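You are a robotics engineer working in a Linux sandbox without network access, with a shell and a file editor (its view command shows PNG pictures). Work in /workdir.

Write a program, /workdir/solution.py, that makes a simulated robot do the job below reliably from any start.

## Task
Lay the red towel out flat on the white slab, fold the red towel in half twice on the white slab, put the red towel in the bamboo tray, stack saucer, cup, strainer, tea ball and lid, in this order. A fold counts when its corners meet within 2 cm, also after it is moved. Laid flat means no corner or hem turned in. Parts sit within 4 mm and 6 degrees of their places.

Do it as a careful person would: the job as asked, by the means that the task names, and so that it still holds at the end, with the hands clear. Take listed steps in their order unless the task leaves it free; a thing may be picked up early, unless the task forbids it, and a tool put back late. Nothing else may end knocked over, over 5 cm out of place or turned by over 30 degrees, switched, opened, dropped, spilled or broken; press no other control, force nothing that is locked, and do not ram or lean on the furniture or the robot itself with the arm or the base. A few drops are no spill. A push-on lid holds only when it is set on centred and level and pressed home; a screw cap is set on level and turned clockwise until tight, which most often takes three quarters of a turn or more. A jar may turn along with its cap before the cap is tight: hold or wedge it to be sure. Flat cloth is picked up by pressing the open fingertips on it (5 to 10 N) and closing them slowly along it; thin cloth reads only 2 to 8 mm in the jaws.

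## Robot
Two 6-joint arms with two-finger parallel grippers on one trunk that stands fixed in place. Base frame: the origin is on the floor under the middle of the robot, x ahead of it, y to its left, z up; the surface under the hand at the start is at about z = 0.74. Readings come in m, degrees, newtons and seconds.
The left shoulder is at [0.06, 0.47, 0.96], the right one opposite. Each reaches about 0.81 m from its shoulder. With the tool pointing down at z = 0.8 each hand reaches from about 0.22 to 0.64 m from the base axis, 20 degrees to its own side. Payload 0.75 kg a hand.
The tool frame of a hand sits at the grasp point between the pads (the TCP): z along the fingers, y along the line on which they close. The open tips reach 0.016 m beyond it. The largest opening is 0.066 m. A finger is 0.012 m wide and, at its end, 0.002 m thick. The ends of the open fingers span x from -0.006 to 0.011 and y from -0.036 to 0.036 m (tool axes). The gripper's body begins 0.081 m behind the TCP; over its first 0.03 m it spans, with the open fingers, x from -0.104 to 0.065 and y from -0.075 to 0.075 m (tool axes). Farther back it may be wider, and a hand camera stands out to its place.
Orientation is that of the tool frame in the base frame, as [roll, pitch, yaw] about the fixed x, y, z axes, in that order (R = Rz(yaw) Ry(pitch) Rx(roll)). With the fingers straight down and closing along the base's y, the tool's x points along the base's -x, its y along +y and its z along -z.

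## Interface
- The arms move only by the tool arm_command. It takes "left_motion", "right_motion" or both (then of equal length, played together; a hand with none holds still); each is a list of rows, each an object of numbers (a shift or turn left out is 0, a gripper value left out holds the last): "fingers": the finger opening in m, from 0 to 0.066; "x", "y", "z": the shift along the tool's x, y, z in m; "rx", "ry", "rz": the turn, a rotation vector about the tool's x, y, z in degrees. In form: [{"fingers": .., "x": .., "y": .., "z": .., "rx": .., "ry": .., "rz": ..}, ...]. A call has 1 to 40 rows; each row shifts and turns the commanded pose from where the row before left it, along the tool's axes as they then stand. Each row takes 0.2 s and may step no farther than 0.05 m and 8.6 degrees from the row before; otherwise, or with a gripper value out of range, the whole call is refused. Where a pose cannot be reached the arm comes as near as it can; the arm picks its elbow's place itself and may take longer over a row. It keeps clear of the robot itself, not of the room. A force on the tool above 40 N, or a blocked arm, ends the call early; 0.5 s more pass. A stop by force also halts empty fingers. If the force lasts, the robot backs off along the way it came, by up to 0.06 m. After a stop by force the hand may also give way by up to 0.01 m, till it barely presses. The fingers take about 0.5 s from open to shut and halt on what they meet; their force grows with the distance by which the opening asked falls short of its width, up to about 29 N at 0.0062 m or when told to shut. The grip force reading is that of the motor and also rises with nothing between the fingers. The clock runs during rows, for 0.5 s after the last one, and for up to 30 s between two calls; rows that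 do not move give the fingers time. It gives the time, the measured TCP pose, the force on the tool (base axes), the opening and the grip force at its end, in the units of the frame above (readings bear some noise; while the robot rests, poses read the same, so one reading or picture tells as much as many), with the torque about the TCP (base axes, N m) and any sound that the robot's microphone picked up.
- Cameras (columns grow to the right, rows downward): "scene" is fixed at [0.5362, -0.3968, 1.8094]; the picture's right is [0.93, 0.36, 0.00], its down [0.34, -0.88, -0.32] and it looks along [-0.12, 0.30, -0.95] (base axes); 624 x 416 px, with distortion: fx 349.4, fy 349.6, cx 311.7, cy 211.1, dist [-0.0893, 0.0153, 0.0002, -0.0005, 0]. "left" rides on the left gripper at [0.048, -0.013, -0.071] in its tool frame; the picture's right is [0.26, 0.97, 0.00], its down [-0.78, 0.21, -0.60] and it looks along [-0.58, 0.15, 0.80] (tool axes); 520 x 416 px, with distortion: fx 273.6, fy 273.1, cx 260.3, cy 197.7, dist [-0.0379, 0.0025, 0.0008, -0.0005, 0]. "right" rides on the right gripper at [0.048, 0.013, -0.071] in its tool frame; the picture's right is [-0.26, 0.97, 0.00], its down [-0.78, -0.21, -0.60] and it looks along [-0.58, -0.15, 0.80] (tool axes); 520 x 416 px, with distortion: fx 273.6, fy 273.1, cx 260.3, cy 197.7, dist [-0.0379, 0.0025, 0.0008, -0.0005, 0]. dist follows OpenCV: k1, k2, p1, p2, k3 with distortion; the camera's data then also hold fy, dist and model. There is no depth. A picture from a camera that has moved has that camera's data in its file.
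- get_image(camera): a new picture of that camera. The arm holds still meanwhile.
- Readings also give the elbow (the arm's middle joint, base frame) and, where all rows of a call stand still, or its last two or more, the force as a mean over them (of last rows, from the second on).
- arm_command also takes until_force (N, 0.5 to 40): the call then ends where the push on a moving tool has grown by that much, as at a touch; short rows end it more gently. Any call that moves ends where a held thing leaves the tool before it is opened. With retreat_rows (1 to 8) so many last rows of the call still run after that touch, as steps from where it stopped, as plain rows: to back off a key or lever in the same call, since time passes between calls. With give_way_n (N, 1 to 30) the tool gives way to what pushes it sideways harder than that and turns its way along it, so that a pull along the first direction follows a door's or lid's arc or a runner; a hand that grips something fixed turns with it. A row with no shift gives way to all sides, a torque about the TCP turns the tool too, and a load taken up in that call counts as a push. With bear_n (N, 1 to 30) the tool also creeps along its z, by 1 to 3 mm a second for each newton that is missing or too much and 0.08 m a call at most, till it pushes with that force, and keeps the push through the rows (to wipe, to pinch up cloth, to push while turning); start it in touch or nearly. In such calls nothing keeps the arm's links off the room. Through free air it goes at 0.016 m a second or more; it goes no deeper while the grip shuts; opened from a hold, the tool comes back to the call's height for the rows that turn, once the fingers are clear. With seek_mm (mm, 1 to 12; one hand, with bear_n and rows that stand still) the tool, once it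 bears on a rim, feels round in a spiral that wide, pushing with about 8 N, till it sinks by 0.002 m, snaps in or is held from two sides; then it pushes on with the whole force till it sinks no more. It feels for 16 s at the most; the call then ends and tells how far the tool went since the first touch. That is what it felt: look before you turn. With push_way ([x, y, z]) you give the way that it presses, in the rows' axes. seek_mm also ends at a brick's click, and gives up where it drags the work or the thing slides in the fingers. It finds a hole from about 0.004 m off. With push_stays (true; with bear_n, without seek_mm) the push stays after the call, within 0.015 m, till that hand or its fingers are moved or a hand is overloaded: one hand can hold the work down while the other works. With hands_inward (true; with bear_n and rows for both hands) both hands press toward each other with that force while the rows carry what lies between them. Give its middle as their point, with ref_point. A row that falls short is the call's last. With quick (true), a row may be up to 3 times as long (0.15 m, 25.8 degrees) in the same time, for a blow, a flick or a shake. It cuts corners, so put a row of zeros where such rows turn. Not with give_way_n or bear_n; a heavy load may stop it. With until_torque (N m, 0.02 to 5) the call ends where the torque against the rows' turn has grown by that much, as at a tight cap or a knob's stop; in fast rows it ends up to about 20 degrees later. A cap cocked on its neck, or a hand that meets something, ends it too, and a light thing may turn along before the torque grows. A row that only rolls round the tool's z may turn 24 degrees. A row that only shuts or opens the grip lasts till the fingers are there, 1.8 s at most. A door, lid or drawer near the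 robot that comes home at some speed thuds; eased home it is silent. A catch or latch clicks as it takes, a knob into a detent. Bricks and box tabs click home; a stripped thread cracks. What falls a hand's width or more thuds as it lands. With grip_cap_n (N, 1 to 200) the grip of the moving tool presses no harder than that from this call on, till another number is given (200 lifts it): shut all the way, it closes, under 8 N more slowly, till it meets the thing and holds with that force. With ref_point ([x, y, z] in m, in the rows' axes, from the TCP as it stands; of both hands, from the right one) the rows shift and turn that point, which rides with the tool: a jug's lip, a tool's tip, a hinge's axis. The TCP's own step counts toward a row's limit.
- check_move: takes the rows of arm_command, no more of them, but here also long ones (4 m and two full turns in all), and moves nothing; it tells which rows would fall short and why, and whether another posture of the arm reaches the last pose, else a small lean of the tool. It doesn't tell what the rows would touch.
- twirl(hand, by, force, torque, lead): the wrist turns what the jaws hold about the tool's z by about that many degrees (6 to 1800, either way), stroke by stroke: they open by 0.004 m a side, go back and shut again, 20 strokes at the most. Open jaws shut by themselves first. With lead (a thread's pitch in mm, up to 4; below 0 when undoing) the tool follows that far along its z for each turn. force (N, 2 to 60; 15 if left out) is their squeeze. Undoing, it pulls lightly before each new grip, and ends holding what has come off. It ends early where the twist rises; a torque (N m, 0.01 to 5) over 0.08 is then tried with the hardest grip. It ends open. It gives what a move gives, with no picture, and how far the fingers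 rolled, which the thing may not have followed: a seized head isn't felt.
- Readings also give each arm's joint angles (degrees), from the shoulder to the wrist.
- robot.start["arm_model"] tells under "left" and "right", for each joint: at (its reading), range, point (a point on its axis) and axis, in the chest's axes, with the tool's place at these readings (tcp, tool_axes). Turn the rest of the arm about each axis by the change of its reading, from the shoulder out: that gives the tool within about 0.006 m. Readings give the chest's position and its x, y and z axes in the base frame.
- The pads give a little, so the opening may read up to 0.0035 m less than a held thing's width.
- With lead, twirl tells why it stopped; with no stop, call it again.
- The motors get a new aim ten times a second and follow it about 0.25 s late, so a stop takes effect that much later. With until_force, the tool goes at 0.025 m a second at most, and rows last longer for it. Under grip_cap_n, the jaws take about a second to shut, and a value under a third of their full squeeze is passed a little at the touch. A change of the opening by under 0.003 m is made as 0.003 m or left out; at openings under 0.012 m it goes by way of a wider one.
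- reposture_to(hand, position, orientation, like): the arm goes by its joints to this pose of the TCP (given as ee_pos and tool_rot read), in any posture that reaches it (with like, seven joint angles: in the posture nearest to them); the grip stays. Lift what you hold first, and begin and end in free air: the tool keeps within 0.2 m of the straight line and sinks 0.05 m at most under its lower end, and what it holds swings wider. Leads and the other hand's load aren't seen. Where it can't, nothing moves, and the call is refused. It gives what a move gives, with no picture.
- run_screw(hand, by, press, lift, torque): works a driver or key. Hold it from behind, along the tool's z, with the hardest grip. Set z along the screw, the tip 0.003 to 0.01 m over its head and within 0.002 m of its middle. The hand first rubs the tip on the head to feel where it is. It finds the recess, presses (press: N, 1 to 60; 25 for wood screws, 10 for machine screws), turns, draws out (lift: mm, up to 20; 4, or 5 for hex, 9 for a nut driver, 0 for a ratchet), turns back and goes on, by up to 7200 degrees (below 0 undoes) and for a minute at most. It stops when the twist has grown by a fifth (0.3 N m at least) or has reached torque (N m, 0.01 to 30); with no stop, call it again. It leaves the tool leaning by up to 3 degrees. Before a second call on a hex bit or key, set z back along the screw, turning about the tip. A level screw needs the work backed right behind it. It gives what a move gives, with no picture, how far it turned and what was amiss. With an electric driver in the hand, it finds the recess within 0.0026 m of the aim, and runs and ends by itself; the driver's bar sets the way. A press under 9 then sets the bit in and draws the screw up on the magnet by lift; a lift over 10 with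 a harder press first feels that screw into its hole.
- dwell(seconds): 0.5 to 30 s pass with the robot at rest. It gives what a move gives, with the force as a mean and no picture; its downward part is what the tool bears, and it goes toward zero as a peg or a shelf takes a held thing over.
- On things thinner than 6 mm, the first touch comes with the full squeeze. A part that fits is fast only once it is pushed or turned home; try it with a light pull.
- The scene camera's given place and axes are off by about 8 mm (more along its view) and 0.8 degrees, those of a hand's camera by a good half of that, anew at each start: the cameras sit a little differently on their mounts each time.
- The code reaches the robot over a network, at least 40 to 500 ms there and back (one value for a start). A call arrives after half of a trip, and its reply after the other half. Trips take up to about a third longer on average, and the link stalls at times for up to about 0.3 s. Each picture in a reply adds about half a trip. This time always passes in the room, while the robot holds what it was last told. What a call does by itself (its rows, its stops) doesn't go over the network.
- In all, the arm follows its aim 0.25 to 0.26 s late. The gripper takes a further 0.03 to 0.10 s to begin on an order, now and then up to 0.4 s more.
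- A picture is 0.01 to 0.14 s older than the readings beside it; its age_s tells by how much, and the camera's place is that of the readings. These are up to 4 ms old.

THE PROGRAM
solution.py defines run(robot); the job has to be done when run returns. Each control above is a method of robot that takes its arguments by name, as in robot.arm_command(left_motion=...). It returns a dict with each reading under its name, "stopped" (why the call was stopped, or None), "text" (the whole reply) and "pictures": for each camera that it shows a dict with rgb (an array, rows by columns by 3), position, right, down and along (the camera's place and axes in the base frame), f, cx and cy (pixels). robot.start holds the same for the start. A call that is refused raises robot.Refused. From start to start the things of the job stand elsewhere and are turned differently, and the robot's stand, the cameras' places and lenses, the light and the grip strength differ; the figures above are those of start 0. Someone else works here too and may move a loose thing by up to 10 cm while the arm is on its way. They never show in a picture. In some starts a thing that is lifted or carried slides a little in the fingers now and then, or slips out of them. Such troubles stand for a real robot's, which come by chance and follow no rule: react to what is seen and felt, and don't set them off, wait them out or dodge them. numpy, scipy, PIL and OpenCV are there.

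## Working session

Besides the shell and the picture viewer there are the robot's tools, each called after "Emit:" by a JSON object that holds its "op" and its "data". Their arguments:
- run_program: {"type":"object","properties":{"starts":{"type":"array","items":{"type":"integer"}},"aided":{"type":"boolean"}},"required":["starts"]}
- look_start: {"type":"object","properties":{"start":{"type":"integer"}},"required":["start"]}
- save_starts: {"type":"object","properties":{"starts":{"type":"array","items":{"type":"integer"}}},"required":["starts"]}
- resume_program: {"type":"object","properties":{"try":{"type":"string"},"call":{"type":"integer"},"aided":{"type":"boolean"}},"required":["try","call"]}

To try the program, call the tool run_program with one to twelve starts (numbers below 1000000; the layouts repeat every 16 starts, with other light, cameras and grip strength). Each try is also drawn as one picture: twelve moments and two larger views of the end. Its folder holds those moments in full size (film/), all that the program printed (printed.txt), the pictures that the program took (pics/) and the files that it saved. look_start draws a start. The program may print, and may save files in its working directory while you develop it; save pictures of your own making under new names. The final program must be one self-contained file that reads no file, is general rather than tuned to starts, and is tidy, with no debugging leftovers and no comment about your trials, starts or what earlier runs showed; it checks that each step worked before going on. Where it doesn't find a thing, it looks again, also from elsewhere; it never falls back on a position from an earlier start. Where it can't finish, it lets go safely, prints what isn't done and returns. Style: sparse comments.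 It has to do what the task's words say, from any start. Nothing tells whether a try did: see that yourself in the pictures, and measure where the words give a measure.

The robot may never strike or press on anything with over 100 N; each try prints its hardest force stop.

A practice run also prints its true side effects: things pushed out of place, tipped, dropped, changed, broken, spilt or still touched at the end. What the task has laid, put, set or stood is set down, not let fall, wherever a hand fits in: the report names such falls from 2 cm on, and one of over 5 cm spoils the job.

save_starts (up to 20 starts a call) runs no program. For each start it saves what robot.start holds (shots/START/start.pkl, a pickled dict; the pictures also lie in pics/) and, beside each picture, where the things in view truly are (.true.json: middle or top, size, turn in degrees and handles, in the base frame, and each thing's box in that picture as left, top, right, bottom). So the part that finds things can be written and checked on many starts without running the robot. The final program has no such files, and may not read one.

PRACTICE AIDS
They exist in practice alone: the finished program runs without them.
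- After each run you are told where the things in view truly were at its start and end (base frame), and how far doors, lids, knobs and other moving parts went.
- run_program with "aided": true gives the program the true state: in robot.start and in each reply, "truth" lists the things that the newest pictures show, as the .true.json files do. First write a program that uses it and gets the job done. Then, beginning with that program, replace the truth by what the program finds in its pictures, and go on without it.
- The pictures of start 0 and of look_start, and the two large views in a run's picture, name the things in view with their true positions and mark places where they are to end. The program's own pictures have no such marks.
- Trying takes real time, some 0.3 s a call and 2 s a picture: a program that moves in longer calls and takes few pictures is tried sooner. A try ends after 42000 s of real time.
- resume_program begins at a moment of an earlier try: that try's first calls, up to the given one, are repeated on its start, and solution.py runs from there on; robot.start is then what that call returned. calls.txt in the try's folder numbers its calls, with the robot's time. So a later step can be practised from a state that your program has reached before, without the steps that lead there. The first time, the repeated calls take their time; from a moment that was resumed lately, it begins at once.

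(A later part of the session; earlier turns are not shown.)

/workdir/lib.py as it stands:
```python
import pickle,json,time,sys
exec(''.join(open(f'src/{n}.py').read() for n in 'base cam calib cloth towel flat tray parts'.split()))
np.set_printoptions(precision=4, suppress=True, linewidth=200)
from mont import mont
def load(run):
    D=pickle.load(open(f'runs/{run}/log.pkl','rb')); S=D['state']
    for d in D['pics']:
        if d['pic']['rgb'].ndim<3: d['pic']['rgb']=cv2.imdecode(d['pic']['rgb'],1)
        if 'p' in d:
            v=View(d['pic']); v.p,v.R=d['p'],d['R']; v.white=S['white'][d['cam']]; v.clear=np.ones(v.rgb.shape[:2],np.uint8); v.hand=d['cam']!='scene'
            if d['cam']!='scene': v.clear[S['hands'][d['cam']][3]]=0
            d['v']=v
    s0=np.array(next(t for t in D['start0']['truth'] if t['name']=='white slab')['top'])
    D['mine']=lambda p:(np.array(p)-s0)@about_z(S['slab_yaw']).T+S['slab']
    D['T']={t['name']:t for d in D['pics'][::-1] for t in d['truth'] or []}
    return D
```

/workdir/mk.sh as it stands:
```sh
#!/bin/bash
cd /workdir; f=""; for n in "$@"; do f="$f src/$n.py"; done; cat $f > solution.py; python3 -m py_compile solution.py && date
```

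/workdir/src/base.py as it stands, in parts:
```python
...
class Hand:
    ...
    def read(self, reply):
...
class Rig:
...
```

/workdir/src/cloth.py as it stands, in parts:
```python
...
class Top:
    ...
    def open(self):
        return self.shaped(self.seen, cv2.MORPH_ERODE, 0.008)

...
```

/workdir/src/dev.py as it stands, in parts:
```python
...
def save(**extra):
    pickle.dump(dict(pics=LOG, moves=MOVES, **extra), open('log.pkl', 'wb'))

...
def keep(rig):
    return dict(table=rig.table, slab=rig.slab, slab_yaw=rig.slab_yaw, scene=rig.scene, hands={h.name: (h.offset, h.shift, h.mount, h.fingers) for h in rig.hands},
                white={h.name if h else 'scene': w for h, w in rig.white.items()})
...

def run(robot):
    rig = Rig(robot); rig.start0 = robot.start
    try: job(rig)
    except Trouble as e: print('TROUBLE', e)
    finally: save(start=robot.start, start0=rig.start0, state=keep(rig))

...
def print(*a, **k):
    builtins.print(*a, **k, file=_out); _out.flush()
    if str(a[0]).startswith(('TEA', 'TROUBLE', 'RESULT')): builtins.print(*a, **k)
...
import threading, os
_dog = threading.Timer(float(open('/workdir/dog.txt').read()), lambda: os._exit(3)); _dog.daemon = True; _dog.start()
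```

```bash
cd /workdir && cat old/flat_v1.py; echo ------; diff old/cloth_v1.py src/cloth.py; echo -----; cat src/fold.py
```

```text
# ---------------------------------------------------------------- laying the towel flat

DIAGONAL = float(np.hypot(LONG, SHORT))


def lane(rig):
    """Where the middle between the hands keeps clear of the tea things."""
    return rig.slab[1] - 0.04


def end_of(rig, top, way):
    """The cloth's farthest point that way with room for a hand, and the way into the cloth from there."""
    cloth = top.points
    free = cloth[has_room(rig, cloth)]
    if not len(free):
        raise Slip
    point = free[np.argmax(free @ way)]
    return point, unit(cloth[np.linalg.norm(cloth - point, axis=1) < 0.045].mean(0) - point)


def straddling(rig, h, p, inward):
    """A pose with the fingertips level, on both sides of the line from p inward as nearly as the arm can."""
    p = at(p, rig.table)
    off = wrap(heading(inward) - h.bearing(p), 180)
    for share in np.linspace(1, 0, 10):
        yaw = h.bearing(p) + share * off
        tilt = h.tilt_for(p, yaw)
        if tilt is not None and (abs(tilt) <= 20 or share == 0):
            return p, tool(yaw, tilt)
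    raise Trouble(f'the {h.name} hand does not reach the towel')


def nearer_hand(rig, p):
    return min(rig.hands, key=lambda h: dist(h.shoulder, p))


def take_open_corner(rig, top):
    """Grips a corner that lies open to view. Gives the hand, or None."""
    def handy(c, h):
        return has_room(rig, c.point) and dist(c.point + BITE * c.inward, h.shoulder) < 0.66

    for guess in [c for c in find_corners(top) if handy(c, nearer_hand(rig, c.point))][:3]:
        h = nearer_hand(rig, guess.point)
        park(rig, [other(rig, h)])
        for c in find_corners(hover(rig, h, guess.point + BITE * guess.inward)):
            print('   candidate', c.point[:2], 'flaw %.2f' % c.flaw, c.flaws.round(1), from_corner(rig, c.point))
            if c.flaw < 1 and handy(c, h):
                if pinch(rig, {h: straddling(rig, h, c.point + (BITE + c.ear / 2) * c.inward, c.inward)}):
                    return h
                let_go(rig, [h])
                break


def take_end(rig, h, guess, way):
    """Grips the cloth at its farthest point that way."""
    for bite in (BITE, BITE + 0.01, BITE + 0.02):
        for _ in range(4):
            top = hover(rig, h, guess)
            point, inward = end_of(rig, top, way)
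            guess, moved = point, dist(point, guess)
            if moved < 0.03:
                break
        print('   end', point[:2], from_corner(rig, point), [(round(c.flaw, 2), c.flaws.round(1)) for c in find_corners(top) if dist(c.point, point) < 0.04][:1])
        if pinch(rig, {h: straddling(rig, h, point + bite * inward, inward)}):
            return
        let_go(rig, [h])
    raise Slip


def trail(rig, h, length):
    """Lets the towel hang out from the hand, and draws its tail out on the table. Gives the tail's likely place and its way."""
    near = np.array([nearest_x(rig) + 0.02, min(-0.14 * h.side, rig.slab[1] + 0.18), rig.table])
    far = at([near[0] + 0.235, min(near[1] + 0.3 * h.side, rig.slab[1] + 0.16)], rig.table)
    draw(rig, [{h: carry(h, p, tilt)} for p, tilt in ((at(h.tip, max(h.tip[2], rig.table + 0.15)), 15),
                                                      (at((h.tip + near) / 2, rig.table + 0.47), 35), (near + 0.49 * UP, 45))], rest=3)
    draw(rig, [{h: carry(h, near + share * (far - near) + (length - sunk) * UP, tilt)} for share, sunk, tilt in
               ((0, -0.02, 45), (0.32, 0.025, 40), (0.74, 0.1, 35), (1, 0.18, 30))], step=0.02)
    return near + 0.37 * (far - near), unit(near - far)


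def take_lowest_corner(rig, top):
    """Hung up by any point, the towel has a corner lowest. Gives the hand that took it."""
    way = unit([-1.0, -0.2, 0])
    point = end_of(rig, top, way)[0]
    h = nearer_hand(rig, point)
    park(rig, [other(rig, h)])
    take_end(rig, h, point, way)
    way = trail(rig, h, 0.31)[1]
    draw(rig, [{h: carry(h, at(h.tip, rig.table + 0.02))}])
    let_go(rig, [h])
    park(rig, [h])
    take_end(rig, other(rig, h), end_of(rig, overview(rig, 'tail'), way)[0], way)
    return other(rig, h)


def abreast(rig, ahead, height, width, tilt):
    return {h: carry(h, [nearest_x(rig) + ahead, min(lane(rig), 0) + h.side * width / 2, rig.table + height], tilt, -50 * h.side) for h in rig.hands}


def stretch(rig, ahead, height, least, most):
    """Draws the towel taut between the hands. Gives their distance."""
    draw(rig, [{h: carry(h, at(h.tip, max(h.tip[2], rig.table + 0.14)), 10) for h in rig.hands}, abreast(rig, ahead, height, least, 35)], step=0.025)
    for width in np.arange(least + 0.02, most + 0.03, 0.02):
        draw(rig, [abreast(rig, ahead, height, width, 35)], step=0.006, free=False)
        if width - dist(rig.left.tip, rig.right.tip) > 0.014:
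            break
    print('  taut %.3f' % dist(rig.left.tip, rig.right.tip), held_corners(rig))
    return dist(rig.left.tip, rig.right.tip)


def peak_way(h):
    return unit([1.0, 0.6 * h.side, 0])


def upper_peak(rig, top):
    """Held by its diagonal the towel lies in two peaks. Gives the hand on the upper one's side, told by the stripes."""
    middle = at((rig.left.tip + rig.right.tip) / 2, top.origin[2])
    grain, clear = top.grain(middle + np.mgrid[0.05:0.125:0.002, -0.045:0.045:0.002, 0:1].reshape(3, -1).T)
    off = {h: abs(wrap(grain - heading(end_of(rig, top, peak_way(h))[0] - other(rig, h).tip), 90)) for h in rig.hands}
    print('  peaks grain %.0f clear %.2f' % (grain, clear), np.round(list(off.values())))
    return min(off, key=off.get)


def unfold(rig, h):
    """From a corner in this hand to a towel that lies nearly flat, with its free edge toward the robot."""
    for tries_left in (1, 0):
        take_end(rig, other(rig, h), *trail(rig, h, DIAGONAL - BITE))
        width = stretch(rig, 0.275, 0.27, 0.33, DIAGONAL)
        draw(rig, [abreast(rig, ahead, height, width - 0.01, tilt) for ahead, height, tilt in
                   ((0.315, 0.23, 35), (0.235, 0.16, 30), (0.075, 0.05, 10), (0.015, 0.015, 0))], step=0.02)
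        if width > DIAGONAL - 0.055 or not tries_left:
            break
        let_go(rig, [other(rig, h)])
        park(rig, [other(rig, h)])
    top = overview(rig, 'diagonal')
    h = upper_peak(rig, top)
    let_go(rig, [h])
    take_end(rig, h, end_of(rig, top, peak_way(h))[0], peak_way(h))
    width = stretch(rig, 0.02, 0.33, 0.29, LONG)
    draw(rig, [abreast(rig, ahead, height, width - 0.004, tilt) for ahead, height, tilt in
               ((0, 0.275, 25), (0.1, 0.23, 15), (0.18, 0.17, 5), (0.27, 0.06, 0), (0.3, 0.015, 0))], step=0.02)
    let_go(rig, rig.hands)


def relay(rig, ends):
    """Takes the near edge by its corners and lays the towel down anew, drawing the far edge out."""
    apart = peel(rig, take_edge(rig, ends, 0.019), [(0.1, 0.17), (0.2, 0.27)])
    near = np.array([nearest_x(rig) + 0.03, lane(rig), 0])
    draw(rig, [on_edge(rig, near + [ahead, 0, 0], 0, height, apart) for ahead, height in
               ((0.31, 0.3), (0.31, 0.275), (0.21, 0.23), (0.13, 0.17), (0.04, 0.06), (0, 0.012))], step=0.015, free=False)
    corners_now(rig, 'down')
    let_go(rig, rig.hands)


def corners_of(top):
    """The outline's four corners in turn, from the far left one, and how much of each tip is missing."""
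    box = box_of(top)
    yaw = wrap(heading(box[1] - box[0]), 90)
    points = np.array([fit_corner(top, top.points[np.argmin(top.points @ direction(yaw + turn - 45 * side))], yaw + turn, side)[0]
                       for turn, side in ((180, -1), (0, 1), (0, -1), (180, 1))])
    return points, np.array([np.linalg.norm(top.points - p, axis=1).min() for p in points])


def flatten(rig):
    relaid = 0
    for _ in range(5):
        try:
            held = [h for h in rig.hands if holds(h)][:1]
            free = [h for h in rig.hands if h not in held]
            if any(h.gap < 0.06 for h in free):
                let_go(rig, free)
            park(rig, free)
            if not held:
                top = overview(rig, 'state')
                points, ears = corners_of(top)
                area = len(top.points) * top.step ** 2 / (LONG * SHORT)
                sides = np.linalg.norm(points - np.roll(points, 1, 0), axis=1)
                print('  area %.3f' % area, 'ears', (ears * 1000).round(1), 'sides', sides.round(3))
                if area > 0.94 and ears.max() < 0.0085 and np.abs(sides - [LONG, SHORT] * 2).max() < 0.02:
                    return points
                if area > 0.55 and abs(sides[2] - LONG) < 0.03 and ears[1:3].max() < 0.012 and has_room(rig, points[1:3] + [0.015, -0.015, 0]).all() and relaid < 2:
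                    relaid += 1
                    relay(rig, points[1:3])
                    continue
            relaid = 0
            unfold(rig, held[0] if held else take_open_corner(rig, top) or take_lowest_corner(rig, top))
        except Slip:
            pass
    park(rig); overview(rig, 'state')
    raise Trouble('the towel does not lie flat')
------
4a5,9
> def redness(rgb):
>     r, g, b = np.moveaxis(rgb, -1, 0)
>     return (r - g - 1.35 * np.maximum(g - b, 0)) / (r + 0.08)
> 
> 
21,22c26
<         r, g, b = np.moveaxis(self.rgb, -1, 0)
<         return (r - g - 1.35 * np.maximum(g - b, 0)) / (r + 0.08)
---
>         return redness(self.rgb)
71,100c75,76
< def straight(points):
<     """Middle and direction of the line through the points, and how far they stray from it."""
<     middle = points.mean(0)
<     way = np.linalg.svd(points - middle)[2][0]
<     way *= np.sign(way @ (points[-1] - points[0]))
<     return middle, way, float(np.sqrt(np.mean(np.cross(points - middle, way)[:, 2] ** 2)))
< 
< 
< class Corner:
<     """Where two straight edges of the outline meet. flaw is under 1 for a corner of the towel; ear is how much of its tip is missing."""
< 
<     def __init__(self, top, line, k):
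<         legs = [line[(k + s * np.arange(16, 46)) % len(line)] for s in (1, -1)]
<         legs = [leg[top.value(top.open, leg) > 0.99] for leg in legs]
<         self.flaw, self.point = np.inf, line[k]
<         if min(map(len, legs)) < 12:
<             return
<         (p, a, bent_a), (q, b, bent_b) = map(straight, legs)
<         self.point = p + a * np.cross(q - p, b)[2] / (np.cross(a, b)[2] + 1e-9)
<         self.edges, self.inward = (a, b), unit(a + b)
<         self.ear = float(np.linalg.norm(line - self.point, axis=1).min())
<         steps = np.arange(0.008, 0.05, 0.001)
<         inside = self.point + steps[:, None, None] * a + steps[:, None] * b
<         grain, clear = top.grain(inside[top.value(top.cloth & top.open, inside) > 0.99])
<         self.flaws = np.array([abs(np.degrees(np.arccos(np.clip(a @ b, -1, 1))) - 90) / 20, max(bent_a, bent_b) / 0.002, self.ear / 0.022,
<                                abs(wrap(grain - heading(self.inward) - 45, 90)) / 14, (1 - clear) / 0.7])
<         self.flaw = float(self.flaws.max() + 0.1 * self.flaws.sum()) / 1.3
< 
< 
< def find_corners(top):
---
> def tips_of(top):
>     """The outline's pointed places, the sharpest first, each with the way that it points."""
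105,107c81,83
<         peaks = (angle < 135) & (angle == ndimage.minimum_filter1d(angle, 35, mode='wrap')) & (top.value(top.open, line) > 0.99)
<         found += [Corner(top, line, k) for k in np.nonzero(peaks)[0]]
<     return sorted((c for c in found if c.flaw < 3), key=lambda c: c.flaw)
---
>         peaks = (angle < 160) & (angle == ndimage.minimum_filter1d(angle, 35, mode='wrap'))
>         found += [(angle[k], line[k], -unit(ahead[k] + behind[k])) for k in np.nonzero(peaks)[0]]
>     return [tip[1:] for tip in sorted(found, key=lambda tip: tip[0])]
-----


# ---------------------------------------------------------------- folding

INSET = BITE * 0.707


def on_edge(rig, middle, yaw, height, apart, lean=18, turn=45):
    """Both hands at the corners of an edge that runs across the heading yaw. Where it is short, the left hand's motor faces out."""
    short = apart < 0.185
    spots = {h: at(middle + h.side * apart / 2 * direction(yaw + 90), rig.table + height) for h in rig.hands}
    return {h: (p, h.ease(p, tool(yaw - turn * h.side, lean * short, 180 * (short and h is rig.left)), 1.5)) for h, p in spots.items()}


def edge_between(rig, spots):
    a, b = spots[rig.left], spots[rig.right]
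    return (a + b) / 2, heading(a - b) - 90, dist(a, b)


def outer_corner(rig, h, guess, yaw, tag='corner', eye=None):
    """Where the outermost lines of all layers meet at this hand's corner of an edge, and whether all of it is in view."""
    top = Top(rig.look(eye or h, tag), at(guess, rig.table + 0.002), 0.1, 0.0008)
    axes = np.array([direction(yaw), direction(yaw - 90 * h.side)])
    spots = np.argwhere(top.cloth)
    local = (top.places(spots[:, ::-1]) - guess) @ axes.T
    corner = np.zeros(2)
    for _ in range(3):
        near = np.all(local < corner + 0.04, 1)
        if near.sum() < 100:
            return None, False
        corner = np.percentile(local[near], 0.3, axis=0)
    point = at(guess + corner @ axes, rig.table)
    seen = top.view.within(top.view.pixels(point), 4)
    print('   ', tag, h.name, (point * 1000).round()[:2], seen)
    return point, seen


def see_edge(rig, guess, tag='corner'):
    middle, yaw, width = edge_between(rig, guess)
    spots = {h: at(middle + 0.015 * direction(yaw) + h.side * max(width / 2, 0.088) * direction(yaw + 90), rig.table + 0.09) for h in rig.hands}
    rig.go({h: (p, h.ease(p, tool(yaw)), OPEN) for h, p in spots.items()}, rest=1)
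    return {h: outer_corner(rig, h, guess[h], yaw, tag)[0] for h in rig.hands}


def take_edge(rig, guess, bite=BITE):
    """Grips the two corners of an edge through all layers. Gives its middle, heading and width."""
    corners = see_edge(rig, guess)
    if any(c is None for c in corners.values()):
        return None
    middle, yaw, width = edge_between(rig, corners)
    inset = 0.707 * bite
    poses = on_edge(rig, middle + inset * direction(yaw), yaw, 0.0, width - 2 * inset, 0)
    audit(rig, [poses], 0.066)
    aside = {h: p + 0.09 * UP + 0.04 * h.side * direction(yaw + 90) for h, (p, R) in poses.items()}
    rig.go({h: [(p,), (p, h.ease(p, poses[h][1], 1))] for h, p in aside.items()}, turn=7)
    if not pinch(rig, poses):
        return None
    return middle, yaw, width


def fit_corner(top, guess, yaw, side, reach=0.1):
    """The right-angled corner near guess of an edge that runs across about yaw: its point, that heading, and how much of its legs is seen."""
    lines = [line[top.value(top.open, line) > 0.99] for line in top.outlines()]
    spots = np.concatenate(lines + [np.zeros((0, 3))]) - guess
    steps = np.arange(-0.06, 0.06, 0.001)
    best = (0.0, guess, yaw)
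    for a in yaw + np.arange(-26, 27, 2):
        axes = np.array([direction(a), direction(a - 90 * side)])
        s, t = (spots @ axes.T).T
        ds, dt = s - steps[:, None], t - steps[:, None]
        near = [np.clip(1 - np.abs(d) / 0.003, 0, 1) for d in (ds, dt)]
        rear, flank = near[0] @ ((dt > 0) & (dt < reach)).T, ((ds > 0) & (ds < 0.045)).astype(float) @ near[1].T
        beyond = ((ds < -0.004) & (ds > -0.03)).astype(float) @ ((dt > -0.02) & (dt < 0.04)).T + ((ds > -0.004) & (ds < 0.03)).astype(float) @ ((dt < -0.004) & (dt > -0.02)).T
        score = np.sqrt(rear * flank) - 0.5 * beyond
        i, j = np.unravel_index(score.argmax(), score.shape)
        if score[i, j] > best[0]:
            best = (score[i, j], at(guess + np.array([steps[i], steps[j]]) @ axes, guess[2]), a)
    return best[1], best[2], best[0]


def hoist(rig, edge, middle, yaw, height, turn=45):
    """Lifts the held edge till the cloth hangs free, takes it to middle and draws it taut. Gives the hands' distance."""
    start, first, width = edge
    apart = width - 2 * INSET + 0.01
    rig.go(on_edge(rig, start + 0.025 * direction(first), first, 0.06, apart), step=0.006, free=False)
    corners_now(rig, 'lifted')
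    for h in rig.hands: rig.look(h, 'lifted')
    w0 = dist(rig.left.tip, rig.right.tip)
    apart = w0 + 0.008
    start = start + 0.05 * direction(first)
    path = [on_edge(rig, start, first, 0.5 * height, apart)]
    path += [on_edge(rig, start + s * (middle - start), first + s * (yaw - first), height, apart, turn=45 + s * (turn - 45)) for s in np.linspace(0, 1, 4)]
    rig.go(audit(rig, path), step=0.025, free=False)
    print('  taut', width - 2 * INSET, w0, dist(rig.left.tip, rig.right.tip), rig.left.gap, rig.right.gap)
    return apart


def fold_over(rig, edge, tail, yaw, path):
    """Lays the hanging end down at tail, and the held edge on top of it. path: (way ahead of tail, height)."""
    way = direction(yaw)
    apart = hoist(rig, edge, tail + path[0][0] * way, yaw, path[0][1] + 0.03)
    corners_now(rig, 'hang')
    for k in range(0, len(path), 3):
        rig.go(audit(rig, [on_edge(rig, tail + s * way, yaw, h, apart) for s, h in path[k:k + 3]]), step=0.014, free=False)
        corners_now(rig, 'over')
    for ahead in (0.04, 0.02, 0.0, -0.02):
        rig.go(on_edge(rig, tail + ahead * way, yaw, 0.05, apart), step=0.015, rest=1, free=False)
        corners = {h: outer_corner(rig, h, tail + h.side * edge[2] / 2 * direction(yaw + 90), yaw, 'over', rig.right if apart < 0.185 else h) for h in rig.hands}
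        if all(seen for _, seen in corners.values()):
            break
    else:
        raise Trouble('no tail')
    tail, yaw, width = edge_between(rig, {h: c[0] for h, c in corners.items()})
    way = direction(yaw)
    rig.go(audit(rig, [on_edge(rig, tail + s * way, yaw, h, w) for s, h, w in [(0.01, 0.03, apart), (0.004, 0.018, apart), (0.006, 0.011, apart - 0.006)]]), step=0.01, free=False)
    corners_now(rig, 'down'); state(rig, 'down')
    rig.go({h: [(None, None, 0.012), (None, None, 0.024), (h.goal[0] + 0.06 * UP,)] for h in rig.hands}, step=0.015, free=False)
    return tail, yaw, width


def press(rig, spots):
    """Presses the shut fingertips on each hand's spots in turn."""
    path = []
    for poses in spots:
        path += [{h: (p + z * UP, R, 0.0) for h, (p, R) in poses.items()} for z in (0.035, 0.015, -0.003, -0.003, 0.035)]
    rig.go(together(*path), step=0.012, free=False)


def box_of(top):
    """Corners of the least rectangle round the cloth, counter-clockwise."""
    points = top.places(np.argwhere(top.cloth)[:, ::-1])[:, :2].astype(np.float32)
    box = np.array([at(p, top.origin[2]) for p in cv2.boxPoints(cv2.minAreaRect(points))])
    return box if np.cross(box[1] - box[0], box[2] - box[1])[2] > 0 else box[::-1]


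def edge_facing(rig, box, yaw):
    """The two corners of the edge from which the cloth lies most nearly toward yaw."""
    k = min(range(4), key=lambda k: abs(wrap(heading(box[k - 1] - box[k]) - 90 - yaw)))
    return {rig.left: box[k - 1], rig.right: box[k]}


def ends(rig, middle, yaw, width):
    return {h: middle + h.side * width / 2 * direction(yaw + 90) for h in rig.hands}


def lay_in(rig, edge, centre, yaw, length):
    """Lays the packet into the tray, drawing its held edge toward the robot."""
    way, drop = direction(yaw), length - INSET
    end = centre - (length / 2 - INSET) * way
    apart = hoist(rig, edge, end + drop * way, yaw, drop + 0.06)
    corners_now(rig, 'hang')
    path = [(1.0, 1.0), (0.8, 0.85), (0.45, 0.5), (0.12, 0.15), (0.0, 0.0)]
    rig.go(audit(rig, [on_edge(rig, end + s * drop * way, yaw, 0.014 + h * drop, apart - 0.008 * (h == 0)) for s, h in path]), step=0.015, free=False)
    spreadof(rig, 'down')
    rig.go({h: [(None, None, 0.012), (None, None, 0.024), (None, None, 0.036), (h.goal[0] + 0.06 * UP,)] for h in rig.hands}, step=0.015, free=False)
```

```bash
cd /workdir; cat zz.py callat.py; ls runs | tail -30
```

```text
exec(open('lib.py').read())
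# zz.py run:i,j ... : big top views centred on the towel
import os
ims=[];lab=[]
for a in sys.argv[1:]:
    r,ks=a.split(':');D=load(r)
    for k in ks.split(','):
        for i in ([int(k)] if k.lstrip('-').isdigit() else [i for i,d in enumerate(D['pics']) if d['tag']==k and d['cam']=='scene']):
            d=D['pics'][i];t=next(t for t in d['truth'] if t['name']=='red towel')
            top=Top(d['v'],at(D['mine'](t['centre']),D['state']['table']+0.001),float(os.environ.get('H',0.23)),float(os.environ.get('ST',0.0011)))
            im=np.ascontiguousarray(np.clip(top.rgb*225,0,255).astype(np.uint8)[...,::-1])
            for c in D['mine'](t['own_corners']): cv2.circle(im,tuple(int(v) for v in top.pixels(c)),3,(0,255,0),1)
            n=len(im);cut=float(os.environ.get('CUT',0.13));ims.append(im[::-1,::-1][int(n*cut):int(n*(1-cut))]);lab.append('%s #%d %s %.2f'%(r[:3]+r[9:].join('s '),i,d['tag'],t['lies_open']))
mont(ims,'v/m.png',int(os.environ.get('C',3)),1,labels=lab)
import pickle,sys
# callat.py run:picture ... : the call number before that picture
for a in sys.argv[1:]:
    r,k=a.split(':');D=pickle.load(open(f'runs/{r}/log.pkl','rb'))
    d=D['pics'][int(k)] if k.lstrip('-').isdigit() else next(d for d in D['pics'] if d['tag']==k)
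    L=[l.split() for l in open(f'runs/{r}/calls.txt') if l[0].isdigit()]
    print(a,min((l for l in L if l[3]!='get_image'),key=lambda l:abs(float(l[1])-d['clock'])))
072_start4
073_start4
074_start4
075_start4
076_start4
077_start0
077_start1
077_start10
077_start11
077_start12
077_start2
077_start3
077_start4
077_start5
077_start6
077_start7
077_start8
078_start0
079_start0
080_start5
081_start0
081_start10
081_start12
081_start2
081_start6
081_start8
082_start12
083_start0
084_start12
085_start2
```

```bash
cd /workdir && sed -n 1,400p old/towel_v2.py | grep -n "def " ; sed -n '/^def relay/,$p' old/towel_v2.py; nproc; free -g
```

```text
9:def holds(h):
13:def other(rig, h):
17:def carry(h, p, tilt=0.0, yaw=None):
22:def draw(rig, path, **options):
34:def overview(rig, tag=''):
42:def hover(rig, spots, height=0.12):
48:def pinch(rig, poses, width=OPEN, force=1.0):
66:def let_go(rig, hands):
73:def lane(rig):
78:def nearest_x(rig):
82:def end_of(rig, top, way):
92:def straddling(rig, h, p, inward):
104:def take_end(rig, h, top, way):
119:def trail(rig, h, length):
131:def abreast(rig, x, y, height, width, tilt=0.0, yaw=50.0):
135:def spread(rig, least, most, drop):
149:def peak_way(h):
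153:def upper_peak(rig, top):
162:def take_corner(rig, top):
176:def unfold(rig, h):
189:def corners_of(top):
201:def relay(rig, ends):
214:    def pose(back, height, width):
234:def flatten(rig):
def relay(rig, ends):
    """Takes the far edge by two small pleats, lays the towel down anew away from the robot, and smooths the pleats out."""
    tops = hover(rig, {h: p - [0.03, 0.02 * h.side, 0] for h, p in ends.items()})
    poses = {}
    for h in rig.hands:
        point, inward, score = fit_corner(tops[h], ends[h], heading(ends[rig.left] - ends[rig.right]) + 90, -h.side)
        print('   far corner', point, inward, round(score))
        p = at(point + 0.042 * direction(inward + 90 * h.side) + 0.012 * direction(inward), rig.table)
        poses[h] = carry(h, p, 0, wrap(inward, 180))
    if not pinch(rig, poses, 0.06, 5):
        return let_go(rig, rig.hands)
    x, y = nearest_x(rig) + SHORT + 0.008, np.clip(0, rig.slab[1] - 0.035, rig.slab[1] - 0.01)

    def pose(back, height, width):
        return abreast(rig, x - back, y, height, width, 0, 0)

    width = dist(rig.left.tip, rig.right.tip)
    draw(rig, [pose(0.12, 0.15, width - 0.03), pose(0.22, 0.3, width - 0.03)], step=0.025)
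    draw(rig, [pose(0.22, 0.3, width + 0.005)], step=0.006, free=False)
    print('   relay width', width, dist(rig.left.tip, rig.right.tip))
    width = dist(rig.left.tip, rig.right.tip) - 0.002
    draw(rig, [pose(0.26, 0.25, width), pose(0.18, 0.19, width), pose(0.04, 0.04, width), pose(0, 0.012, width)], step=0.02)
    rig.go(pose(0, -0.002, width), step=0.007, free=False)
    tracks = {h: [] for h in rig.hands}
    for h in rig.hands:
        p, R = h.goal
        for gap in np.linspace(0, 0.064, 9):
            h.aim = h.inverse(p + [0, h.side * gap / 2, 0], R, h.aim + h.offset) - h.offset
            tracks[h].append((h.pushing(-3 * UP), gap))
    rig.send(tracks, free=False)
    let_go(rig, rig.hands)


def flatten(rig):
    relaid = 0
    for _ in range(8):
        try:
            held = [h for h in rig.hands if holds(h)][:1]
            free = [h for h in rig.hands if h not in held]
            if any(h.gap < 0.06 for h in free):
                let_go(rig, free)
            park(rig, free)
            if not held:
                top = overview(rig, 'state')
                points, _, ears = corners_of(top)
                area = len(top.points) * top.step ** 2 / (LONG * SHORT)
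                sides = np.linalg.norm(points - np.roll(points, 1, 0), axis=1)
                print('  area %.3f' % area, 'ears', (ears * 1000).round(1), 'sides', sides.round(3))
                if area > 0.94 and ears.max() < 0.0085 and np.abs(sides - [LONG, SHORT] * 2).max() < 0.02:
                    return points
                if area > 0.55 and 0.3 < sides[0] < 0.42 and relaid < 3:
                    relaid += 1
                    relay(rig, {rig.left: points[0], rig.right: points[3]})
                    continue
            relaid = 0
            unfold(rig, held[0] if held else take_corner(rig, top))
        except Slip:
            pass
    raise Trouble('the towel does not lie flat')
2
               total        used        free      shared  buff/cache   available
Mem:               3           0           3           0           0           3
Swap:              0           0           0
```

```bash
cd /workdir && python3 - <<'E'
s=open('src/dev.py').read()
s=s.replace("""_dog = threading.Timer(float(open('/workdir/dog.txt').read()), lambda: os._exit(3)); _dog.daemon = True; _dog.start()
""","")
s=s.replace("""def run(robot):
    rig = Rig(robot); rig.start0 = robot.start
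""","""def run(robot):
    dog = threading.Timer(float(open('/workdir/dog.txt').read()), lambda: (save(start=robot.start, start0=rig.start0, state=keep(rig)), os._exit(3))); dog.daemon = True; dog.start()
    rig = Rig(robot); rig.start0 = robot.start
""")
open('src/dev.py','w').write(s)
E
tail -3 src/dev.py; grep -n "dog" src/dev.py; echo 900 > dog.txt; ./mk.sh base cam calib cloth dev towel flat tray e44
```

```text
    if not rig.robot.start.get('truth'): return ''
    rig.look(None, 'taut'); return [from_corner(rig, h.tip) for h in rig.hands]
import threading, os
65:    dog = threading.Timer(float(open('/workdir/dog.txt').read()), lambda: (save(start=robot.start, start0=rig.start0, state=keep(rig)), os._exit(3))); dog.daemon = True; dog.start()
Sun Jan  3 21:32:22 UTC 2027
```

Emit:
{"op": "resume_program", "data": {"try": "084_start12", "call": 139, "aided": true}}

```text
start 12: the program ran to its end; ended at 406 s after 51 calls; force stops 1, the hardest at 55 N; side effects: towel tray was pushed out of place; picture: runs/086_start12/film.png
truly, at the start (base frame, m): red towel middle [0.618, 0.201, 0.761], its own corners [[0.659, 0.314, 0.742], [0.565, 0.208, 0.742], [0.622, 0.094, 0.741], [0.7, 0.2, 0.741]], 23% lying open; white slab top [0.448, 0.08, 0.74], turned -90.0 degrees; towel tray top [0.447, -0.323, 0.746], turned -94.0 degrees; green saucer middle [0.302, 0.358, 0.757], turned 30.0 degrees; green tea cup middle [0.543, 0.446, 0.783], turned 84.0 degrees; tea strainer middle [0.41, 0.458, 0.771], turned 114.0 degrees; pressed tea ball middle [0.546, 0.358, 0.762], turned -81.0 degrees; green cup lid middle [0.697, 0.316, 0.756], turned -29.0 degrees; tea board middle [0.427, 0.386, 0.747], turned -80.0 degrees; bamboo tray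 middle [0.447, -0.323, 0.751], turned -94.0 degrees
truly, at the end (base frame, m): red towel middle [0.404, -0.036, 0.742], its own corners [[0.272, -0.234, 0.743], [0.271, 0.137, 0.751], [0.538, 0.166, 0.743], [0.532, -0.224, 0.742]], 93% lying open; white slab top [0.448, 0.08, 0.74], turned -90.0 degrees; towel tray top [0.423, -0.452, 0.746], turned -90.0 degrees; green saucer middle [0.302, 0.358, 0.757], turned 30.0 degrees; green tea cup middle [0.543, 0.446, 0.783], turned 84.0 degrees; tea strainer middle [0.41, 0.458, 0.771], turned 114.0 degrees; pressed tea ball middle [0.546, 0.358, 0.762], turned -81.0 degrees; green cup lid middle [0.697, 0.316, 0.756], turned -29.0 degrees; bamboo tray middle [0.423, -0.452, 0.751], turned -90.0 degrees; tea board middle [0.427, 0.386, 0.747], turned -80.0 degrees
```

```bash
cd /workdir; ls runs | tail -2; cat runs/086*/mine.txt
```

```text
085_start2
086_start12
  [laid t=308] [[333, -194, 2], [311, 174, 10], [517, 171, 4], [509, -224, 2]] open 0.85 top 0.76
  [laid t=324] [[387, -195, 2], [344, 169, 3], [562, 168, 3], [564, -218, 2]] open 0.86 top 0.759
!! hands 7 mm apart 331.6
!! hands -0 mm apart 334.2
  swept -48 [2.5 1.1 3.4] [ 4.7 -1.3 -0.2] [ 4.2 -2.8  1. ]
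  towel swept [[289, -205, 742], [284, 169, 750], [554, 176, 742], [564, -216, 741]] 0.97 0.751
!! hands -4 mm apart 340.2
!! hands -10 mm apart 343.2
  swept -39 [2.5 1.3 3.3] [ 6.5 -2.   0.1] [ 5.8 -2.5  0.2]
  towel swept [[292, -198, 742], [288, 170, 750], [537, 174, 743], [565, -216, 741]] 0.91 0.759
!! hands 4 mm apart 348.9
!! hands -6 mm apart 351.9
  swept -25 [2.5 1.2 3.3] [4.  1.  0.1] [2.1 0.5 0.7]
  towel swept [[291, -203, 742], [289, 171, 750], [541, 174, 743], [565, -215, 741]] 0.93 0.757
  [laid t=364] [[285, -203, 1], [289, 171, 11], [546, 170, 4], [554, -224, 2]] open 0.94 top 0.756
!! hands 11 mm apart 372.3
!! hands 4 mm apart 374.8
  swept 49 [ 1.4 -2.2  3.4] [6.7 1.4 1.3] [7.8 2.5 1.2]
  towel swept [[280, -210, 742], [289, 171, 750], [549, 167, 742], [554, -224, 741]] 0.96 0.754
!! hands -5 mm apart 380.8
!! hands -10 mm apart 384.0
  swept 40 [ 1.5 -1.9  3.4] [ 5.1  0.1 -0.4] [4.  1.1 0.4]
  towel swept [[273, -230, 744], [279, 146, 750], [542, 168, 742], [537, -223, 741]] 0.93 0.753
!! hands -7 mm apart 389.7
!! hands -20 mm apart 392.5
!! call not played 393.8 stopped in row 3 (left hand): the force on the tool passed its limit at 55 N (the readings are from after the stop) (hand on the other arm); the commanded pose is now the measured one []
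!! hands -8 mm apart 393.8
  swept 27 [3.  0.7 3.6] [0. 0. 0.] [5.9 1.4 0.3]
  towel swept [[279, -231, 742], [276, 139, 750], [543, 171, 742], [539, -220, 741]] 0.93 0.754
  [laid t=405] [[279, -232, 3], [276, 139, 11], [543, 170, 3], [539, -220, 2]] open 0.93 top 0.754
```

```bash
cd /workdir && H=0.25 ST=0.0011 C=3 CUT=0.1 python3 zz.py 086_start12:laid,swept; python3 - <<'E'
import pickle
D=pickle.load(open('/workdir/runs/086_start12/log.pkl','rb'))
print([(i,d['tag'],d['cam']) for i,d in enumerate(D['pics'])])
E
```

```text
[(0, 'laid', 'scene'), (1, 'laid', 'scene'), (2, 'swept', 'scene'), (3, 'swept', 'scene'), (4, 'swept', 'scene'), (5, 'laid', 'scene'), (6, 'swept', 'scene'), (7, 'swept', 'scene'), (8, 'swept', 'scene'), (9, 'laid', 'scene')]
```

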